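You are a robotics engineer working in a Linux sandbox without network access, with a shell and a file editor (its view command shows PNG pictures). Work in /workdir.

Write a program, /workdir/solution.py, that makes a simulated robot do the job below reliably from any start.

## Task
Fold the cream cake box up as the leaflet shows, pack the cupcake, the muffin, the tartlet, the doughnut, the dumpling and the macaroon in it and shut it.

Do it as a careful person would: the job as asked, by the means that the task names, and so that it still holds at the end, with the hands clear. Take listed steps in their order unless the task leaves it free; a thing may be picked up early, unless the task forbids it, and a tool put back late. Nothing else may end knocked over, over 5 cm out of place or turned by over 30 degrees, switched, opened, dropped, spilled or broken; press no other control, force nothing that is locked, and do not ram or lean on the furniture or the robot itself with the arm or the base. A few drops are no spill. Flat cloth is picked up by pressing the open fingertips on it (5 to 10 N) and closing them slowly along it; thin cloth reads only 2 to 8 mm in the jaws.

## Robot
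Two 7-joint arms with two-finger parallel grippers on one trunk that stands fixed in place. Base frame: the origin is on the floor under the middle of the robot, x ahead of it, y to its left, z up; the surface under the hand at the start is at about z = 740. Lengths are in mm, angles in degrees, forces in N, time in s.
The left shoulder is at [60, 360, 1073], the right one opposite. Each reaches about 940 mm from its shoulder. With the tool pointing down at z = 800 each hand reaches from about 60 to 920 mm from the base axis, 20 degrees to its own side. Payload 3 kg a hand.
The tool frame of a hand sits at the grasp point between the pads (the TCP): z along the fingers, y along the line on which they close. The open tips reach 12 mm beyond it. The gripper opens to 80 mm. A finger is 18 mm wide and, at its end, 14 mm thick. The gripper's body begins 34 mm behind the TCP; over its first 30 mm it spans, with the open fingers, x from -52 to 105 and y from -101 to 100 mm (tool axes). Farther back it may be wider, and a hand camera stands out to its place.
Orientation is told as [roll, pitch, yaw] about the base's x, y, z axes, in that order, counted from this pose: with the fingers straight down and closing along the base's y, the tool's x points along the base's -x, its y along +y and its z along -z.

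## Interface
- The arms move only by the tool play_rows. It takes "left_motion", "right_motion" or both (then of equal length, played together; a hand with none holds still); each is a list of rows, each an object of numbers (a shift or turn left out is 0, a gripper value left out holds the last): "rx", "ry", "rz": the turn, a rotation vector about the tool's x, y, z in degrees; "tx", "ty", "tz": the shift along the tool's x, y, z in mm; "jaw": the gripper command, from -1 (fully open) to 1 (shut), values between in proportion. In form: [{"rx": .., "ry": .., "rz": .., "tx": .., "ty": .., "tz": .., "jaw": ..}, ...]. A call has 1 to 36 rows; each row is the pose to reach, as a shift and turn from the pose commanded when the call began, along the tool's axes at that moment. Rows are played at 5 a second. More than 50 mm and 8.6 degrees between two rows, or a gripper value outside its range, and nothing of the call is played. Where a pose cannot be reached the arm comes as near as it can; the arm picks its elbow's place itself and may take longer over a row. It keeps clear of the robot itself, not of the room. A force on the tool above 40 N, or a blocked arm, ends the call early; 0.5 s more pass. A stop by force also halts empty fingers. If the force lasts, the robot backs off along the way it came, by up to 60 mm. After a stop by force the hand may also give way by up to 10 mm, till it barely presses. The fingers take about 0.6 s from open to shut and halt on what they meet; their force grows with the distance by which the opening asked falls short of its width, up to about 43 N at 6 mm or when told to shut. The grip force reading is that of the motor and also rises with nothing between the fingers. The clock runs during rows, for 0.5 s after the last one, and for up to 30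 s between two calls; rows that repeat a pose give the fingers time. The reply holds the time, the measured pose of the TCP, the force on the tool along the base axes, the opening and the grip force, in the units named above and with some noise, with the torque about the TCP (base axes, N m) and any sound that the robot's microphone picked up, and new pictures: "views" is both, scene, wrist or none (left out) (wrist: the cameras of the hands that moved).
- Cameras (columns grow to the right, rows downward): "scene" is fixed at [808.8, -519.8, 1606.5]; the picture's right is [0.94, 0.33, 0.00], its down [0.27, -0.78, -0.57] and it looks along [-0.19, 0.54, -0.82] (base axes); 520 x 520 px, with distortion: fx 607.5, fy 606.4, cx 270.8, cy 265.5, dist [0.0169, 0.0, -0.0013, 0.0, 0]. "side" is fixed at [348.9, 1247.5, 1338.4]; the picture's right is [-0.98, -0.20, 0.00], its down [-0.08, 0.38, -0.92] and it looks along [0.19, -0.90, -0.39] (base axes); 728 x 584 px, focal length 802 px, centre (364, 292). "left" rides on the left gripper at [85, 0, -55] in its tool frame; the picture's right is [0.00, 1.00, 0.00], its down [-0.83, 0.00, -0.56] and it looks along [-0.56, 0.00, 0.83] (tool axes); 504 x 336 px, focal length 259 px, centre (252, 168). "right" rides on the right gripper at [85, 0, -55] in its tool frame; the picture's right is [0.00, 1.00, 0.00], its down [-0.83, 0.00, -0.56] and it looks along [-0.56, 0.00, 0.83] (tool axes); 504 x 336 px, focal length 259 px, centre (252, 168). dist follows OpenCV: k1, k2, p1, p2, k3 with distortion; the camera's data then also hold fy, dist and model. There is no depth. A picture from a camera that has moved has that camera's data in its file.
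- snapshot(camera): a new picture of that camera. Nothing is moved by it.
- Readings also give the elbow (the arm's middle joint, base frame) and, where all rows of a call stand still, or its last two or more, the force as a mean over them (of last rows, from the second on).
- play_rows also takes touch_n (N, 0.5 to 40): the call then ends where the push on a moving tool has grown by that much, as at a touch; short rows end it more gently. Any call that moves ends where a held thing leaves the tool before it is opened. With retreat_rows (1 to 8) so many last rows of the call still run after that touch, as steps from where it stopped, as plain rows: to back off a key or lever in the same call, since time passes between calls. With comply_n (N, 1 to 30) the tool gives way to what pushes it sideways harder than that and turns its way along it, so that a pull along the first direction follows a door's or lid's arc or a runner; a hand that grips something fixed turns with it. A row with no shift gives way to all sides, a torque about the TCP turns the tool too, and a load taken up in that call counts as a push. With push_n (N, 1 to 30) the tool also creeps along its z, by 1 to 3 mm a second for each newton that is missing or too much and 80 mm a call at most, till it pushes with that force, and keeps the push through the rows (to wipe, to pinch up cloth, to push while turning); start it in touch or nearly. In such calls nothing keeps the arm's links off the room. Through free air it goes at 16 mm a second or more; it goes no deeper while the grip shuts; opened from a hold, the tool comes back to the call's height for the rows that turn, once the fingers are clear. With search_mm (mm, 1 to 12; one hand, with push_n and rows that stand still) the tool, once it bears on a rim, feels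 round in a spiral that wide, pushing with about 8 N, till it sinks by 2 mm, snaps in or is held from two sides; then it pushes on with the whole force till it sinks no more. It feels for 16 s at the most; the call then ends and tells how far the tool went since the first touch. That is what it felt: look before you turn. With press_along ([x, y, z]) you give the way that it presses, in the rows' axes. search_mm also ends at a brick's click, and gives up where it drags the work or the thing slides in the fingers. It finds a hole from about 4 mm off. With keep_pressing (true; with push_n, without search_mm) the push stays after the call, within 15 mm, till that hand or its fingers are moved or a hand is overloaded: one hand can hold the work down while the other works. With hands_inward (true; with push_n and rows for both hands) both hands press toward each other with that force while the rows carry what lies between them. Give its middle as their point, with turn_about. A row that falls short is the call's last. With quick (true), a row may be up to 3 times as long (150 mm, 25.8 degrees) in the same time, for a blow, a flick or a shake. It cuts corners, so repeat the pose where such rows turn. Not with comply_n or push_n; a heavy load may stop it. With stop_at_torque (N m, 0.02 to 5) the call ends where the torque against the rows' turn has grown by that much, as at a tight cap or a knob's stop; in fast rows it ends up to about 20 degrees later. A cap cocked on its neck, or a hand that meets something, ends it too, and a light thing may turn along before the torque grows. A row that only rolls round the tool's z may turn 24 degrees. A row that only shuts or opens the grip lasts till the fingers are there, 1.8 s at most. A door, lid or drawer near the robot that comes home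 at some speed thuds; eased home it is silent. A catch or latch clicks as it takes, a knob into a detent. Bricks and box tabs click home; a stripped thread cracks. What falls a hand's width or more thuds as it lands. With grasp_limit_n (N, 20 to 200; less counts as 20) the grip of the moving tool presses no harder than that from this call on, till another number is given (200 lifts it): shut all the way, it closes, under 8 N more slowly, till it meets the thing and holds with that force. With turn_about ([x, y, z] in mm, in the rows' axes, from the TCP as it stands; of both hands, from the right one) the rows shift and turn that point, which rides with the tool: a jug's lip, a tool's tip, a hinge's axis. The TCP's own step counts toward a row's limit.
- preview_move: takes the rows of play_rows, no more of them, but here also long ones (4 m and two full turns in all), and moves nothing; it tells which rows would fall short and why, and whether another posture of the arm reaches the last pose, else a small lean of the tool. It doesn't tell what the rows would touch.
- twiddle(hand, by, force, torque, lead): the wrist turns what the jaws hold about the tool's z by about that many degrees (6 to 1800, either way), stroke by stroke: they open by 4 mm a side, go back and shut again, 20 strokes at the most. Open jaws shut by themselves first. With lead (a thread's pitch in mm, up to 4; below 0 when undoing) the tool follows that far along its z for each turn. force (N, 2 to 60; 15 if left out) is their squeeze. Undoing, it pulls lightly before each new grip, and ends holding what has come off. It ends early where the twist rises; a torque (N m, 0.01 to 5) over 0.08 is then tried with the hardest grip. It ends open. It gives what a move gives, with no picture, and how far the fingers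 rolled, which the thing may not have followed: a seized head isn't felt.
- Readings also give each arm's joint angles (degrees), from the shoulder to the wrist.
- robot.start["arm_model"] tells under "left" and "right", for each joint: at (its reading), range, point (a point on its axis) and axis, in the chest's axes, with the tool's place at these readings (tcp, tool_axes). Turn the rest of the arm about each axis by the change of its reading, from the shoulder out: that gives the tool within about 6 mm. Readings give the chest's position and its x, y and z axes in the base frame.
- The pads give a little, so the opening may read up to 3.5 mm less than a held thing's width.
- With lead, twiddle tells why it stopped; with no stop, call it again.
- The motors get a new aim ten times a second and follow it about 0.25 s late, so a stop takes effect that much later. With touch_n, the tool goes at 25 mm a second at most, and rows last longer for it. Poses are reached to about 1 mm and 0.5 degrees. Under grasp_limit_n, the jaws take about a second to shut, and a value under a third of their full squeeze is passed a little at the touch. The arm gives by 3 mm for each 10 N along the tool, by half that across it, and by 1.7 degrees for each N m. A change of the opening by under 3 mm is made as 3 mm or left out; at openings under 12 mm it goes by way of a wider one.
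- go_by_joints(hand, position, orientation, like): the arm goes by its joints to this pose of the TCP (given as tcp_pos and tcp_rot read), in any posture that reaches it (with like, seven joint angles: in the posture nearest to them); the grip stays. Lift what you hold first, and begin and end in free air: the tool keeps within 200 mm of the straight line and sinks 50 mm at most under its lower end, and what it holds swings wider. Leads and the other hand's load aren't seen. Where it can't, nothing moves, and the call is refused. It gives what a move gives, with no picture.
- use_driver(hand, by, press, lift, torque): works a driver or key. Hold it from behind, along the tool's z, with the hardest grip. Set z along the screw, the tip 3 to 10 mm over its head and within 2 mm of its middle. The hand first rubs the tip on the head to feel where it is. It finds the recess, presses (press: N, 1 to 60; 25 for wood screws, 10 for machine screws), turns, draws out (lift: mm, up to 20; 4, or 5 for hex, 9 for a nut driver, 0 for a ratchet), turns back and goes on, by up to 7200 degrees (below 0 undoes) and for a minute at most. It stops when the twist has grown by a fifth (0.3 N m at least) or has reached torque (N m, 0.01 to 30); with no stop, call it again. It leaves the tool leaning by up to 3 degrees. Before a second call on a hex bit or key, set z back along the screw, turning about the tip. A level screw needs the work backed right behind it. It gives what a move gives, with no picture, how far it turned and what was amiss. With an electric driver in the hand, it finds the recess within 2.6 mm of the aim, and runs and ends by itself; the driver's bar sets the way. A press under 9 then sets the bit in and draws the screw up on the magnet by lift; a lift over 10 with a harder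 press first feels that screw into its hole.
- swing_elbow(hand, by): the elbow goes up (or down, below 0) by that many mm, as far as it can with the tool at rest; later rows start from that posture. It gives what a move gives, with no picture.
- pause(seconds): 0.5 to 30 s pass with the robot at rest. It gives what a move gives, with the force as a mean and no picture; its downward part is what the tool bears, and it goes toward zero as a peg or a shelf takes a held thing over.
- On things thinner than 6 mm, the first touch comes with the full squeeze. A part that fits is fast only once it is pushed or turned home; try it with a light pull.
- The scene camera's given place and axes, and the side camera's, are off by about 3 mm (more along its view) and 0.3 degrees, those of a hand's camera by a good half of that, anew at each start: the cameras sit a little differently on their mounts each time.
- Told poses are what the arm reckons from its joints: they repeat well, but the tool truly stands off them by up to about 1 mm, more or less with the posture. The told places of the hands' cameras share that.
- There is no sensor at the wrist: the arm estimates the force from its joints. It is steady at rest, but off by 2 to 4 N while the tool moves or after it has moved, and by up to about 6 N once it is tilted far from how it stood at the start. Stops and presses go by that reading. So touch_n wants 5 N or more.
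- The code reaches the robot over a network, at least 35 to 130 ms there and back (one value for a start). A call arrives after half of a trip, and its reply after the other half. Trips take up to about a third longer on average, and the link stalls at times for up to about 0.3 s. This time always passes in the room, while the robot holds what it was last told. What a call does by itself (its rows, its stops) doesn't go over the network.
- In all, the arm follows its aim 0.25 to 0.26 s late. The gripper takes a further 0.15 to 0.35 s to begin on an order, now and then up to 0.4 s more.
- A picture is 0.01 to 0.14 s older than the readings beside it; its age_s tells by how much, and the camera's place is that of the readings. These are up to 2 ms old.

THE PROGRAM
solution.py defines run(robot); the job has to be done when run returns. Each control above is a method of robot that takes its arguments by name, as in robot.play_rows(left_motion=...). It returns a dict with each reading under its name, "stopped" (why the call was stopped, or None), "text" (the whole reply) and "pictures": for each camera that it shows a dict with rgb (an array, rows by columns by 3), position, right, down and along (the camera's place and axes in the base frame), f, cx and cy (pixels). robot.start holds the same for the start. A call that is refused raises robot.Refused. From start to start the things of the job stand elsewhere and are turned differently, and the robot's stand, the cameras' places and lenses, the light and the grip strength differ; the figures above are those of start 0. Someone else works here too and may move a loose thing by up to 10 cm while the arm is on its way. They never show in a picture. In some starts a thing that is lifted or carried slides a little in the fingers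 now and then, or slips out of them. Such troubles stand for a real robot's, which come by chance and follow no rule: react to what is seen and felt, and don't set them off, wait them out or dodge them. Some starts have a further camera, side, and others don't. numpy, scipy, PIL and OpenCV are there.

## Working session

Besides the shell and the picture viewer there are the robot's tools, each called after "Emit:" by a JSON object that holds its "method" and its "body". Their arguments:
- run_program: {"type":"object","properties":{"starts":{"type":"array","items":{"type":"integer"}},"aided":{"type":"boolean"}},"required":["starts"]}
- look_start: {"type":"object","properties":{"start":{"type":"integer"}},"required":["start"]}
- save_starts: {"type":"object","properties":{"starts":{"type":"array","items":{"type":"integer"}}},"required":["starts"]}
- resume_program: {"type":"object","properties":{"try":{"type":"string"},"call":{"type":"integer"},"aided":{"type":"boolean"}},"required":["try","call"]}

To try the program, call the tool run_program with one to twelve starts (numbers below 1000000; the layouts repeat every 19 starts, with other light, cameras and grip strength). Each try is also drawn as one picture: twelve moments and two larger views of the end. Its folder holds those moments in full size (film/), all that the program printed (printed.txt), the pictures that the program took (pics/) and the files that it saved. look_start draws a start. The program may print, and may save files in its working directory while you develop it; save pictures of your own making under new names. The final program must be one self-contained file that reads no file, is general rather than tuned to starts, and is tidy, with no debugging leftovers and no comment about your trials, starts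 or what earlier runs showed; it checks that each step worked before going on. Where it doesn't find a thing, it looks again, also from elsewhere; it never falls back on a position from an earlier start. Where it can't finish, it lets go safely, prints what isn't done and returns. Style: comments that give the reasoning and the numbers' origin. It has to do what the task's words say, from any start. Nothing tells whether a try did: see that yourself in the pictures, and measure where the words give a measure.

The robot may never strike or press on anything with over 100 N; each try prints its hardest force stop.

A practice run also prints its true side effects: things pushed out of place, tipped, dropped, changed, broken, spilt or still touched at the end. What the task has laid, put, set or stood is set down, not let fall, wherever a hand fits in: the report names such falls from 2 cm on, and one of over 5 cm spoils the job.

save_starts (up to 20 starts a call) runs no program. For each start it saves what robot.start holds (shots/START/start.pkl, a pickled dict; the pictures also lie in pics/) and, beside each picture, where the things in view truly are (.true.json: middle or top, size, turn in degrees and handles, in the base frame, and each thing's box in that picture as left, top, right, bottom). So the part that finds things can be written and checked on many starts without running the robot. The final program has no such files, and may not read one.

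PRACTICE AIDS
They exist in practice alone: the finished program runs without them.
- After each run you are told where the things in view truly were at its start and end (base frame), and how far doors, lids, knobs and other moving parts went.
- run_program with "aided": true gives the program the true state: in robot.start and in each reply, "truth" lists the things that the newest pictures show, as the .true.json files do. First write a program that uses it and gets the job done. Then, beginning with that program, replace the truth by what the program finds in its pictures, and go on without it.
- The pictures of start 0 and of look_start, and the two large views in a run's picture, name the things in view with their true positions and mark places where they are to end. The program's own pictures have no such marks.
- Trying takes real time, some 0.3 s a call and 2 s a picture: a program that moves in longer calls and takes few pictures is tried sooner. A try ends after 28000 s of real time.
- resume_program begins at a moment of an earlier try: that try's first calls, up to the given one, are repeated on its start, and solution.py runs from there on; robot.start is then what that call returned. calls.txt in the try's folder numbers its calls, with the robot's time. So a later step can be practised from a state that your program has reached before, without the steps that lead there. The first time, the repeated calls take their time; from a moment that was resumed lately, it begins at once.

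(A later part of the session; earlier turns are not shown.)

```bash
cd /workdir && cat src/g_fold.py
```

```text
# ---------------------------------------------------------------------------- folding
PRESS = 26             # N with which one hand pins the card while the other folds
JAW_STEP = 3.2         # the jaws make no smaller moves
SPAN = 76              # opening at which one pad works an edge while the other finger rests behind the crease
LOOP = 12              # radius of the circles in which the box is moved to turn it
ROLL_OPENING = 28
# These three creases' angles on the way. The inner wall has to curl first: coming in low, it drags the ears along.
ROLL = [(15, 14, 6), (18, 24, 11), (20, 38, 13), (24, 52, 13), (28, 66, 12), (40, 64, 10), (52, 62, 9), (64, 60, 8),
        (74, 60, 8), (82, 62, 8), (86, 72, 9), (88, 82, 10)]
# What they may spring back to if the tabs miss their slots: by `overbend`, less what their weight takes off.
SPRUNG = list(product((33, 47), (56,), (10, 35, 61)))


def overbend(rest):
    """Creases keep 63 % of the bend beyond their first 7 degrees, if it is held for some seconds."""
    return rest / 0.63 + 7.4


def fork(box, name, spot, heading, flip, bite, sink):
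    """An open hand with one pad at a spot on a panel's free edge, `bite` mm of it below that edge.

    The other fingertip keeps the card down behind the crease, `sink` mm deep; while it presses, the
    jaws close so that it needn't slide. With no sink it rides in the air instead.
    """
    reach = SPAN + FINGER / 2
    edge = box.place(name, [spot], 0)[0]
    line = edge - box.place(PANELS[name].parent, [spot - reach * np.array(cos_sin(heading))], CARD - (sink or 0))[0]
    roll = np.degrees(np.arcsin(unit(line)[2]) - np.arcsin(bite / np.linalg.norm(line)))
    c, s = cos_sin(-3 if sink is None else min(roll, 14 if bite else 11))
    out = unit(line * [1, 1, 0])
    across, down = c * out + s * UP, s * out - c * UP
    opening = SPAN - JAW_STEP * round((reach - line @ across) / JAW_STEP) * ((sink or 0) > 0)
    R = np.column_stack([np.cross(flip * across, down), flip * across, down])
    return Pose(edge + (bite - TIP) * down - opening / 2 * across, R, opening)


def tongs(box, name, along, back, flip, bite, squeeze):
    """An open hand astride a crease: one fingertip presses the card down `back` mm behind it, and
    the other pad reaches `bite` mm past the panel's free edge."""
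    panel, reach = PANELS[name], SPAN + FINGER / 2
    spot = (panel.hinge + panel.length * panel.out + along * np.cross(UP, panel.out))[:2]
    edge = box.place(name, [spot], 0)[0]
    anchor = box.place(panel.parent, [spot - (panel.length + back) * panel.out[:2]], CARD - 5)[0]
    out, ray = box.axes @ panel.out, box.frame(name)[0] @ panel.out
    down, bite = -UP, min(bite, edge[2] - TABLE - 3) if ray @ out > 0 else bite
    for _ in range(4):
        lip = edge + bite * (down if down @ out > -ray @ out else -ray)
        across = unit(lip - anchor)
        down = across[2] * out - (across @ out) * UP
    opening = SPAN - JAW_STEP * round((reach - (lip - anchor) @ across + squeeze) / JAW_STEP)
    R = np.column_stack([np.cross(flip * across, down), flip * across, down])
    return Pose(lip - TIP * down - (opening + squeeze) / 2 * across, R, opening)


def behind(box, name, along, R, bite, clear=0.0):
    """Shut fingertips behind a rising panel: `bite` mm below its edge at first, on its outer face beyond upright."""
    panel, out = PANELS[name], box.axes @ PANELS[name].out
    ray, across = box.frame(name)[0] @ panel.out, np.cross(UP, out)
    c, s = ray @ out, ray[2]
    face = s * out - c * UP
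    edge = box.crease(name)[0] + along * across + panel.length * ray + CARD / 2 * face
    corners = np.array(list(product((-HALF_FINGER, HALF_FINGER), (-FINGER, FINGER), (TIP,)))) @ R.T
    if c >= 0:
        # While the panel is low it takes some squeeze for friction to lift it.
        lead = ((corners - bite * R[:, 2]) @ out).min() + np.interp(c, (0.35, 0.85), (0, 3))
        return Pose(edge + (clear - lead) * out - (min(bite, edge[2] - TABLE - 3) + corners[:, 2].min()) * UP, R, 0)
    lead = corners[np.argmin(corners @ face)]
    return Pose(edge - bite * ray + clear * face - lead + (lead @ across) * across, R, 0)


def behind_ear(box, name, R, lean, angle, clear=0.0):
    """Shut fingertips against an ear's outer face, 38 mm from its crease.

    A push higher up would tip the side inward and dig the ear's end into the card. So the tool leans
    till the tips lead the fingers' wider roots, and they rise as they go, which keeps that end up.
    """
    middle, out, inward = box.crease(name)
    c, s = cos_sin(angle)
    inward = unit(inward * [1, 1, 0])
    ray, face = c * out + s * inward, s * out - c * inward
    R = turn(np.cross(UP, face), lean) @ R
    u, v, _ = box.local(middle)
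    corners = np.array(list(product((-HALF_FINGER, HALF_FINGER), (-FINGER, FINGER), (0,)))) @ R.T
    root = box.point(np.sign(u) * 101, v, np.interp(angle, (15, 90, 145), (7, 20, 15)))
    point = root + 38 * ray + ((corners @ face).max() + CARD / 2 + clear) * face
    return Pose(point - TIP * R[:, 2] - corners[:, 2].min() * UP, R, 0)


def roller(box, R, angles, clear=0.0):
    """Parted fingers, one behind the other, with the first one's back against the inner wall's edge."""
    box, ahead = box.bent(dict(zip(FRONT, angles))), box.heading(90)
    if sum(angles) < 90:
        spot = box.place('inner wall', [(0, -167)], 0)[0] + 7 * R[:, 2]
    else:
        spot = box.place('inner wall', [(0, -159)], 0)[0]
    return Pose(spot - TIP * R[:, 2] - (ROLL_OPENING / 2 + FINGER + clear) * ahead, R, ROLL_OPENING)


def stirrup(box, R, angle, clear=0.0, opening=60):
    """Parted fingers that lean back, so that the rear pad gets behind the front wall while the other
    finger stays beyond the inner wall. Once that has been bent, it no longer pulls the front wall up."""
    tool = turn(box.heading(0), np.interp(angle, (50, 90), (32, 18))) @ R
    ahead = np.sign(tool[:, 1] @ box.heading(90)) * tool[:, 1]
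    corner = box.bent({'front wall': angle}).place('front wall', [(0, -119.6)], 0)[0]
    lip = corner + 7 * (tool[:, 2] if angle < 65 else -unit(corner - box.point(0, -78)))
    return Pose(lip - TIP * tool[:, 2] + (opening / 2 - clear) * ahead, tool, opening)


def astride_wall(box, R, z, opening, pitch=0, lean=0):
    """Fingertips at that height, with the outer pad on the upright front wall; folded double, that is 9.5 mm thick."""
    tool = turn(box.heading(180), lean) @ R @ turn([0, 1, 0], pitch)
    return Pose(box.point(0, -78.3 + max(opening, 9.5) / 2, z) - TIP * tool[:, 2], tool, opening)


def hovering(pose):
    return at_height(pose, max(pose.p[2] + 15, TABLE + HOVER + TIP))


class Folder(Watcher):
    """The strokes that fold the card. In each, one hand pins the card down and the other works."""
    lockings = 0                            # how often the front wall has been pinched and pressed home

    def placings(self, gain):
        """Yields distinct placings, the roomiest first, to which the box can be slid and that are better by `gain`."""
        rim = self.box.local(self.box.rim(25))
        leaflet, pastries = KDTree(self.leaflet[:, :2]), KDTree(self.loose + [(0, 0)])
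        inward = np.array([unit([-y, x]) for x, y in np.roll(self.table, -1, 0) - self.table])
        now = np.r_[self.box.origin[:2], self.box.yaw]

        def gaps(placing):
            points = placed(rim, *placing)[:, :2]
            return np.array([leaflet.query(points)[0].min(), pastries.query(points)[0].min() - CUP,
                             (points @ inward.T - (self.table * inward).sum(1)).min(),
                             np.linalg.norm(points - self.arms['left'].shoulder[:2], axis=1).min()])

        def cost(placing):
            # A palm overhangs the edge that it works by 70 mm, a pair of fingers by 60. The right arm
            # reaches 790 mm with the tool upright, and the left one has little play within 300 mm.
            far = np.linalg.norm(placing[:2] - self.arms['right'].shoulder[:2])
            cramped = np.maximum(np.r_[[100, 65, 15, 315] - gaps(placing), far - 690], 0) / [25, 15, 15, 25, 50]
            return cramped @ cramped + (wrap(placing[2]) / 15) ** 2 + np.linalg.norm(placing - now) / 150

        steps = np.arange(-160, 161, 20)
        placings = now + grid(steps, steps, np.arange(-48, 49, 8))
        costs = np.array([cost(placing) for placing in placings])
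        least = np.minimum([12, 12, -20, 0], gaps(now) - [2, 2, 15, 0])
        given = [now]
        for goal in placings[np.argsort(costs)[:(costs < cost(now) - gain).sum()]]:
            distinct = np.linalg.norm((given - goal) * [1, 1, 3], axis=1).min() > 35
            if distinct and all((gaps(placing) >= least).all() for placing in np.linspace(now, goal, 16)):
                given.append(goal)
                yield goal

    def slide(self, placing):
        """Rubber grips the card better than the table does, so two fingertips on the floor take the box along."""
        now = np.r_[self.box.origin[:2], self.box.yaw]
        # The floor rubs on the table farther out than the fingertips do, so it turns only while it glides:
        # a degree takes about 14 mm. What the way lacks of that is made up by small circles.
        straight = np.linalg.norm((placing - now)[:2])
        loops = np.ceil(max(0, 14 * abs(placing[2] - now[2]) - straight) / (2 * np.pi * LOOP))
        shares = np.linspace(0, 1, int((straight + 2 * np.pi * LOOP * loops) / 5) + 2)
        boxes = [Box(*now + k * (placing - now) + LOOP * min(1, 2 * loops * min(k, 1 - k)) * np.r_[cos_sin(360 * loops * k), 0])
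                 for k in shares]
        options = []
        for hand, yaw, pitch in product(HANDS, range(0, 360, 45), (0, 15)):
            way = [tip_at(box.point(0, 15, CARD), upright(box.yaw + yaw, pitch), 70) for box in boxes]
            if hand_gap(way[0], self.standing()) > 2:
                options.append(Option(hand, way[::4] + way[-1:], pitch / 20, way))
        options = self.in_reach(self.clear_of_things(options, self.leaflet))[0]
        if not options:
            raise Setback('no hand can slide the box')
        hand, _, _, way = min(options, key=lambda option: option.cost)
        sink = self.arms[hand].give(way[0].p, -10 * UP)
        self.travel(OTHER[hand], self.home(OTHER[hand], self.aim[OTHER[hand]]))
        self.travel(hand, hovering(way[0]))
        self.confirm(hand)
        self.move(hand, [shifted(pose, sink) for pose in way] + [shifted(way[-1], z * UP) for z in (-3, 0, 5, 15)])
        self.box = Box(*placing, self.box.angles)

    def holds(self, moving):
        """Ways to pin the card with shut fingertips: on the floor, or where that is too near, on a flat wall beside it."""
        rows = (-60, -30, 0, 30, 60)
        spots = list(product((-80, -45, 0, 45, 80), rows))
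        for side, s in (('left side', -1), ('right side', 1)):
            if side not in moving and not self.box.angles[side]:
                spots += [(120 * s, v) for v in rows]
        for name, v in (('front wall', -105), ('back wall', 105)):
            if max(moving.values()) >= 90 and name not in moving and not self.box.angles[name]:
                spots += [(u, v) for u in (-70, 0, 70)]
        options = []
        for spot, yaw, pitch in product(spots, range(0, 360, 30), (-17, 0, 20, 35)):
            pose = tip_at(self.box.point(*spot, CARD), upright(self.box.yaw + yaw, pitch), 0)
            options += [Option(hand, [pose, hovering(pose)], abs(pitch) / 40, spot) for hand in HANDS]
        return options

    def press(self, hold):
        """The arm's stiffness changes with its posture, so the second half of the press goes by the force felt."""
        hand, pose = hold.hand, hold.poses[0]
        sink = self.arms[hand].give(pose.p, -PRESS / 2 * UP)
        self.holder = hold
        self.move(hand, [shifted(pose, UP * z) for z in (6, 3)] + [shifted(pose, sink * k) for k in np.linspace(0, 1, 4)])
        self.move(hand, [shifted(pose, sink * PRESS / max(PRESS / 2, self.force(hand)[2]))], 2)
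        if self.force(hand)[2] < PRESS / 2:
            raise Setback('the card is not pinned')

    def part_way(self, moving, k):
        return {name: self.box.angles[name] + k * (angle - self.box.angles[name]) for name, angle in moving.items()}

    def rehearsed(self, pairs, spare):
        """Yields the pairs that the arms can manage with so many mm to spare, with the moves there and at work."""
        for stroke, hold in pairs:
            legs = self.legs({hold.hand: shifted(hold.poses[0], UP * 12), stroke.hand: stroke.poses[0]})
            # The arms lean toward each other as they work, and the card may shift.
            nearer = spare * unit(hold.poses[0].p - stroke.poses[-1].p)
            work = [(hold.hand, hold.poses[:1]), (stroke.hand, [shifted(pose, nearer) for pose in stroke.poses + stroke.poses[:1]])]
            if legs and self.rehearse(legs + work):
                yield stroke, hold, legs, work

    def find_room(self, strokes, holds, pair_cost, boxes):
        """Slides the box to where one of the strokes can be done."""
        def pairs_at(placing):
            there = [Box(*placing, box.angles) for box in boxes]
            R = there[0].axes @ self.box.axes.T
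            moved = [[x._replace(poses=[Pose(there[0].point(*self.box.local(p)), R @ tool, w) for p, tool, w in x.poses])
                      for x in options] for options in (strokes, holds)]
            return list(islice(self.pairs(*moved, pair_cost, there), 4))

        now = np.r_[self.box.origin[:2], self.box.yaw]
        # A slide may fall short by a third, so if possible that much of it should do.
        for (share, spare), placing in product(((0.65, 22), (1, 7)), islice(self.placings(-25), 60)):
            if pairs_at(now + share * (placing - now)) and any(self.rehearsed(pairs_at(placing), spare)):
                return self.slide(placing)

    def set_up(self, strokes, moving, pair_cost, holds=None):
        """Pins the card with one hand and brings the other one over the start of the best stroke."""
        boxes = [self.box.bent(self.part_way(moving, k)) for k in (0, 0.5, 0.75, 1)]
        holds = holds or self.holds(moving)
        pairs = list(islice(self.pairs(strokes, holds, pair_cost, boxes), 12))
        for stroke, hold, legs, work in chain(self.rehearsed(pairs, 22), self.rehearsed(pairs, 7)):
            self.follow(legs)
            # An arm that holds still no longer takes its elbow out of the way.
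            if self.rehearse(work[1:]):
                self.press(hold)
                if self.strike_off(self.confirm(stroke.hand)):
                    raise Setback('a pastry has been moved')
                self.guesses = [self.part_way(moving, k) for k in np.linspace(0.08, 1, 12)]
                return stroke
        self.find_room(strokes, holds, pair_cost, boxes)
        raise Setback('the hands found no room at the ' + next(iter(moving)))

    def lean_in(self, hand, out, wanted):
        """Both arms are springy, so they lean toward each other until the force is there."""
< truncated lines 254-273 >
...tages:
            self.lean_in(hand, out, force)
            offset = self.aim[hand].p - first.p
            self.move(hand, [shifted(pose, offset) for pose in way])
            first = way[-1]
            if self.force(hand) @ out < force / 3 - 3:
                break
        self.wait(3)
        self.play({holder: [pinned], hand: [shifted(first, 12 * out)]}, 4)

    def edge_height(self, name, spot):
        return self.box.place(name, [spot], 0)[0, 2] - TABLE

    def pry(self, name, spots, moving):
        """Gets the edge of a panel up, which bends the creases in `moving` to those angles."""
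        def pose_at(how, k):
            box = self.box.bent({n: np.interp(k, (0, 1 if angle else 0.4), (self.box.angles[n], angle))
                                 for n, angle in moving.items()})
            # A finger that pressed the card on the table would rob a pad with no bite of its slight hold.
            sink = min(10 * k, 2.5) if bite else -min(1 + 10 * k, 2)
            return fork(box, name, *how, bite, sink if single else None)

        def pair_cost(stroke, hold):
            # The push has to aim at the holding hand, or the card swivels.
            spot, heading, _ = stroke.how
            return (np.subtract(hold.how, spot) @ cos_sin(heading + 90) / 20) ** 2

        single = name == next(iter(moving))     # else other creases lie between the panel and the floor
        height = self.edge_height(name, spots[0][0])
        bite = min(height - 2, 12) if height > 4 else 0
        strokes = []
        for hand, (spot, heading), flip in product(HANDS, spots, (1, -1)):
            how = spot, heading, flip
            start = shifted(pose_at(how, 0), 5 * self.box.heading(heading))
            strokes.append(Option(hand, [hovering(start), start, pose_at(how, 1)], 0, how))
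        hand, _, _, how = self.set_up(strokes, moving, pair_cost)
        out = self.box.heading(how[1])
        # The pad holds a flat edge with 15 to 20 N: with less it slips, with more it rides over. Even so the edge
        # creeps off in a few seconds. Nor is the force kept up on a row of creases, whose outer ones it would curl.
        hurry = bite == 0 or not single
        way = [pose_at(how, k) for k in np.linspace(0, 1, 14 if hurry else 24)[1:]]
        stages = [way] if hurry else [way[:5], way[5:9], way[9:]]
        self.lift_edge(hand, pose_at(how, 0), stages, out, 17.5 if hurry else 14, bite == 0)
        # The panel springs back after the finger, which has to be past its whole arc before it rises.
        self.move(hand, [shifted(self.aim[hand], max(0, (pose_at(how, 0.3).p - self.aim[hand].p) @ out + 8) * out)], 12)

    def push_over(self, name, peak):
        """Bends a side that stands off the table to that angle and holds it there while the crease sets."""
        def pose_at(how, angle, clear=0.0):
            return behind(self.box.bent({name: angle}), name, *how, 8, clear)

        start, sign, strokes = self.box.angles[name], PANELS[name].out[0], []
        for hand, along, yaw, pitch in product(HANDS, (-52, -18, 18, 52), range(0, 360, 90), (-12, 0, 15)):
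            how = along, upright(self.box.yaw + yaw, pitch)
            first = pose_at(how, start, 9)
            strokes.append(Option(hand, [hovering(first), first, pose_at(how, peak)], abs(pitch) / 8, how))
        # From 134 degrees on, the ears meet the flat walls and give way outward.
        moving = {name: peak, **{ear: -25 for ear, panel in PANELS.items() if panel.parent == name}}
        hand, _, _, how = self.set_up(strokes, moving, lambda a, b: ((sign * a.how[0] - b.how[1]) / 40) ** 2)
        self.move(hand, self.rows(hand, [pose_at(how, start, 9)], 20)
                  + [pose_at(how, start, 4)] + [pose_at(how, angle) for angle in np.linspace(start, peak, 50)])
        self.move(hand, [shifted(self.aim[hand], self.aim[hand].p - self.pose(hand).p)], 1.5)    # as far as the arm has given
        self.wait(5)
        self.move(hand, [pose_at(how, a) for a in np.linspace(peak, 95, 6)[1:]] + [pose_at(how, 70, 6)], 20)

    def fold_side(self, name):
        s = PANELS[name].out[0]
        if self.box.angles[name] < 18:
            self.pry(name, [((142 * s, v), 90 - 90 * s) for v in range(-60, 61, 15)], {name: 55})
        else:
            self.push_over(name, 151)

    def fold_ear(self, name, rest):
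        now, peak = self.box.angles[name], overbend(rest)
        # The danger is greatest half way, so that is where the fingers' flat face should meet the ear.
        ahead = self.box.bent({name: 55}).frame(name)[0][:, 2]
        strokes = []
        for hand, yaw, lean, sway in product(HANDS, range(0, 360, 30), (8, 15), (0, 12, 24, 34)):
            R = turn(self.box.heading(0 if hand == 'right' else 180), sway) @ upright(self.box.yaw + yaw)
            start, *way = (behind_ear(self.box, name, R, lean, *at) for at in ((now, 14), (55, 0), (peak, 0)))
            # 33 mm up, at the ear's top, each finger stands out 9 mm more than at its tip.
            _, across, down = unit(ahead * [1, 1, 0]) @ way[0].R
            lead = 33 * down - 9 * abs(across)
            if lead > 0:
                strokes.append(Option(hand, [hovering(start), start] + way, max(0, 6 - lead) / 2 + sway / 12, (R, lean)))
        hand, _, _, how = self.set_up(strokes, {name: peak}, lambda a, b: np.linalg.norm(a.poses[1].p - b.poses[0].p) / 300)
        self.move(hand, [behind_ear(self.box, name, *how, now, 14)], 20)
        self.move(hand, [behind_ear(self.box, name, *how, angle) for angle in np.linspace(now, peak, 15)], touch_n=20)
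        self.wait(4)
        self.move(hand, [behind_ear(self.box, name, *how, angle, 2) for angle in np.linspace(peak, rest - 15, 5)[1:]], 20)

    def roll_front(self):
        """Curls the inner wall over the ears while the front wall rises, then pinches the two together."""
        def way(R):
            if now[0] > 22 and sum(now) > 115:
                rise = [stirrup(self.box, R, angle) for angle in np.linspace(now[0], 90, 8)]
                return [stirrup(self.box, R, now[0], 8)] + rise + [stirrup(self.box, R, 90, 0, 36)] * 3
            return [roller(self.box, R, now, 8)] + [roller(self.box, R, x) for x in [now] + ROLL if sum(x) >= sum(now)]

        now = [self.box.angles[name] for name in FRONT]
        strokes = []
        for hand, yaw in product(HANDS, (0, 180)):
            R = upright(self.box.yaw + yaw)
            poses = way(R)
            strokes.append(Option(hand, [hovering(poses[0]), poses[0], poses[-6], astride_wall(self.box, R, 10, ROLL_OPENING)], 0, R))
        hand, _, _, R = self.set_up(strokes, dict(zip(FRONT, LOCKED)), lambda a, b: abs(b.how[0]) / 30 + b.how[1] / 100)
        self.guesses += [dict(zip(FRONT, angles)) for angles in ROLL + SPRUNG]
        self.move(hand, way(R)[:1], 12)
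        self.move(hand, way(R), 14)
        self.curl_under(hand, R)
        self.lock_front(hand, R)

    def curl_under(self, hand, R):
        """The inner wall drags the ears along until they slip back from under it. They need time for that, so
        the hand goes down in short steps, and eases off if they stick."""
        z = 41
        for _ in range(32):
            # The front wall may lean out by 10 degrees, so the outer finger keeps off until it is past its top.
            off = np.interp(z, (26, 38), (0, 4 * JAW_STEP))
            self.move(hand, [shifted(astride_wall(self.box, R, z, ROLL_OPENING + off), off * self.box.heading(-90))], 1.6)
            if z == 3:
                return
            # The wall between the fingers now keeps the box in place. Its jerks would only jar the other hand.
            if self.pose(hand).p[2] < TABLE + TIP + 42:
                self.let_go()
            z = 50 if self.force(hand)[2] > 24 else max(3, z - (3 if z > 27 else 4.6))
        raise Setback('the inner wall sticks')

    def lock_front(self, hand, R):
        def at(*where):
            return astride_wall(self.box, R, *where)

        # The tabs ride on the floor, so the inner wall has to rise by 3 mm between the pads. Rocking lets it.
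        self.move(hand, [at(7, opening) for opening in (20, 13) for _ in range(4)])
        for _ in range(4):
            self.move(hand, [at(7, 6.6, pitch) for pitch in (0, 0, 4, 8, 4, 0, -4, -8, -4, 0, 0)])
            if self.pose(hand).w < 10.5:
                break
        # The tabs are now over their slots. As the hand pulls down and leans inward by 10 degrees,
        # the inner pad sinks 2 mm more than the outer one and takes them in.
        self.move(hand, [at(-1, 6.6, 0, lean) for lean in (0, 0, 2, 4, 6, 8, 10, 10, 7, 4, 0, 0)], 2)
        self.move(hand, [at(4, 12)] * 4 + [at(8, 24)] * 4, 3)
        self.move(hand, [at(58, 24)] * 2 + [at(58, 0)] * 4, 15)
        # A press on the top seats them, each with a click.
        for force in (25, 32):
            self.move(hand, [shifted(at(46, 0), self.arms[hand].give(self.aim[hand].p, -force * UP))] * 3, 2)
            if self.clicks >= len(TABS):
                break
        self.move(hand, [at(55, 0)], 4)
        self.lockings += 1

    def locked(self):
        """Tabs that miss their slots may stick on the floor for minutes and keep the wall up, so their clicks
        are the proof. In case those went unheard, three whole goes count as well."""
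        return self.box.angles['front wall'] >= 80 and (self.clicks >= len(TABS) or self.lockings >= 3)

    def hoist_front(self):
        """Pulls the front wall up by the inner wall. Where that has risen alone, a push would only lay it over."""
        def pose_at(R, angle, opening):
            corner = self.box.bent({'front wall': angle}).place('front wall', [(0, -119.6)])[0]
            return Pose(corner + 28 * UP + opening / 7 * self.box.heading(-90), R, opening)

        now, strokes = self.box.angles['front wall'], []
        for hand, yaw in product(HANDS, (0, 180)):
            first = pose_at(upright(self.box.yaw + yaw), now, SPAN)
            strokes.append(Option(hand, [hovering(first), first, pose_at(first.R, 66, 30)], 0, first.R))
        hand, _, _, R = self.set_up(strokes, dict(zip(FRONT, (66, 24, 0))), lambda a, b: abs(b.how[0]) / 30)
        self.move(hand, [pose_at(R, now, opening) for opening in np.r_[SPAN, SPAN:1:-10, 1, 1, 1]], 12)
        self.move(hand, [pose_at(R, angle, 1) for angle in np.r_[now:66:3, [66] * 10, 66:44:-4]] + [pose_at(R, 44, 50)] * 4)

    def fold_front(self):
        wall, top, inner = (self.box.angles[name] for name in FRONT)
        if wall < 22 and self.edge_height('inner wall', (0, -167.6)) < 14:
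            self.pry('inner wall', [((u, -167.6), -90) for u in (0, -20, 20)], dict(zip(FRONT, (30, 24, 12))))
        elif wall < 22 and top + inner > wall + 15:
            self.hoist_front()
        else:
            self.roll_front()

    def flex_back(self, hand, spots, peak, end, holds=None):
        """Pinches an upright panel at one of these spots and swings it up about the back crease, then down to `end`."""
        def pose_at(how, angle, opening):
            spot, R = how
            # The panel pivots between the pads, by 42 degrees at the most.
            return Pose(hinge + turn(axis, angle) @ (spot - hinge), turn(axis, angle * max(0, 1 - 42 / peak)) @ R, opening)

        hinge, axis, strokes = self.box.point(0, 76.5), self.box.heading(0 if hand == 'left' else 180), []
        for spot, yaw, lean in product(spots, (90, 270), (3, -2, -12)):
            how = spot, turn(axis, lean) @ upright(self.box.yaw + yaw)
            first = pose_at(how, 0, 24)
            strokes.append(Option(hand, [hovering(first), first, pose_at(how, peak, 0)], abs(lean) / 6, how))
        how = self.set_up(strokes, {'back wall': max(8, end)}, lambda a, b: (90 - b.how[1]) / 50, holds).how
        self.guesses += [{'back wall': angle, 'lid': 0} for angle in range(10, 30, 2)]
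        self.move(hand, [pose_at(how, 0, 24)] * 2 + [pose_at(how, 0, 1)] * 5, 12)
        self.move(hand, [pose_at(how, angle, 1) for angle in np.r_[2:peak:2, [peak] * 8, peak:end:-4, end]])
        self.move(hand, [pose_at(how, end, 24)] * 4)

    def tip_tray(self):
        """Breaks the back crease by tipping the tray up while the back wall is pinned; the lid then hovers.
        Lifted by its far end, the lid might give way at its own crease instead."""
        holds = [Option('left', [pose, hovering(pose)], 0, (u, 90)) for u, pitch in product((-17, 17), (41, 44))
                 for pose in [tip_at(self.box.point(u, 90, CARD), upright(self.box.yaw + 90, pitch), 0)]]
        self.flex_back('right', [self.box.point(u, -44, 43) for u in (-99, 99)], 42, 1, holds)

    def lift_by_wing(self, peak, end):
        """Once the wings stand, they are the handles by which the lid is raised."""
        self.flex_back('left', [self.box.place(side + ' lid wing', [(u, 220)])[0] for side, u in zip(HANDS, (-126, 126))], peak, end)

    def pinch_over(self, name, along, peak):
        """Overbends a wing between the jaws, so that no sideways push can swivel the box."""
        def pose_at(how, angle):
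            box = self.box.bent({name: angle, 'back wall': 0, 'lid': 0})
            return tongs(box, name, along, back, *how, np.interp(angle, (start, start + 15, 110), (0, 7, 4)))

        def ready(how):
            return shifted(pose_at(how, start), 4 * self.box.axes @ PANELS[name].out)._replace(w=80)

        start = self.box.angles[name]
        back = SPAN + 3 - PANELS[name].length * cos_sin(start)[0]
        # A deeper bite needs more force but less roll, of which the wrist has little near the shoulder.
        strokes = [Option(hand, [shifted(ready(how), 60 * UP), ready(how), pose_at(how, 115), pose_at(how, peak)], how[1] / 3, how)
                   for hand in HANDS for how in product((1, -1), (10, 14, 18))]
        hand, _, _, how = self.set_up(strokes, {name: peak, 'back wall': 0}, lambda a, b: abs(b.how[0]) / 40 + abs(b.how[1]) / 60)
        self.move(hand, [ready(how)], 15)
        self.move(hand, [pose_at(how, angle) for angle in np.linspace(start, peak, 34)])
        self.wait(4)
        self.move(hand, [shifted(self.aim[hand], z * UP) for z in (3, 8, 16, 30, 55)])

    def fold_on_lid(self, name):
        """Wings and flap are too short to be lifted flat. With the lid hovering, a pad gets under them."""
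        s = PANELS[name].out[0]
        # A wing is taken at its corner and pushed toward the tray, since only there the other hand finds room.
        spots = [((129.8 * s, 244), 90 - 46 * s)] if s else [((u, 299), 90) for u in (0, -50, 50)]
        if s and self.box.angles[name] > 25:
            self.pinch_over(name, -25 * s, 171)         # the arm gives by 10 degrees of that
        elif self.edge_height(name, spots[0][0]) >= 8:
            self.pry(name, spots, {name: 75, 'back wall': 0, 'lid': 0})
        elif s:
            self.tip_tray()
        else:
            self.lift_by_wing(36, 4)
```

```bash
cd /workdir; cat dev/strokes.py; grep -v -E "^[0-9]+ [0-9.]+ s [a-z_]+$" runs/15[38]_*/calls.txt | head -30
```

```text
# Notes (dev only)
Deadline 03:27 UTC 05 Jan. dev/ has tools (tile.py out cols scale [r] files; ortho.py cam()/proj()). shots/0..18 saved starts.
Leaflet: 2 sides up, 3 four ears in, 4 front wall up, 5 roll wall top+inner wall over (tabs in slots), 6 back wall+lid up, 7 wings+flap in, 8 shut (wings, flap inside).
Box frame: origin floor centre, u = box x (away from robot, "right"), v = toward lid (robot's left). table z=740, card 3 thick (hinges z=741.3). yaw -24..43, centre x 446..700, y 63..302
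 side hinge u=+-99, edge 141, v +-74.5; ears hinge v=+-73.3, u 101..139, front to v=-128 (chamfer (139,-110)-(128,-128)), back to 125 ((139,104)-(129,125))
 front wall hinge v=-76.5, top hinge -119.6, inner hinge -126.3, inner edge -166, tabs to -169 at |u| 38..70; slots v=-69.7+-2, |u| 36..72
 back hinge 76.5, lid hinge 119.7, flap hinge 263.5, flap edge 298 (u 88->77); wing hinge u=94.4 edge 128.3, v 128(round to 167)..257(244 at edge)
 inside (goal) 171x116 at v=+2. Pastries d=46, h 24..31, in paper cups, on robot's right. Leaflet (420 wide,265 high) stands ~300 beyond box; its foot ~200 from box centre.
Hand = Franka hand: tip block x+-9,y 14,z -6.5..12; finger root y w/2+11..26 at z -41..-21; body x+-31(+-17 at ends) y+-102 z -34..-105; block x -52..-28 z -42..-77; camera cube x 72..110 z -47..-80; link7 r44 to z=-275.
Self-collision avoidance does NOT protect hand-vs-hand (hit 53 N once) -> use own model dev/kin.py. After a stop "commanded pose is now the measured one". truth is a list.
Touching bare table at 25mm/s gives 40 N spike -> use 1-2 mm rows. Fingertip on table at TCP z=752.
Top view (dev/top.py): leaflet can be 45 mm from right side; pastries 10 mm from front tabs or beside right side (start 2); table edge 0-120 mm from left side.
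When a row falls short (self-collision margin ~42 mm in my sphere model) commanded pose becomes the reached one.
Exp: closed finger x-face pushing edge 8N + lift => slips (only 3 deg). Blank creeps under one-point hold.
Right arm reach (vertical tool) ~800 from its shoulder (60,-360): often can't reach far/back part of box -> prefer ONE-hand methods.
# strokes.py run : calls of an unaided run grouped by looks (look = pause + 3 snapshots)
import sys
L=[l.split() for l in open(f'/workdir/runs/{sys.argv[1]}/calls.txt') if l.split()[0].isdigit()]
a,b=(int(x) for x in (sys.argv[2:4] or (0,99999)))
s='';t0=0;i=0
while i<len(L):
    n,t,k=int(L[i][0]),float(L[i][1]),L[i][3]
    if k=='pause' and [x[3] for x in L[i+1:i+4]]==['snapshot']*3:
        if a<=n<=b: print(s,'-> LOOK',n,t)
        s=''; i+=4; t0=float(L[i-1][1]); continue
    s+={'play_rows':f' {t-t0:.0f}','pause':f' w{t-t0:.0f}','snapshot':'*','preview_move':'?'}.get(k,' '+k); t0=t; i+=1
```

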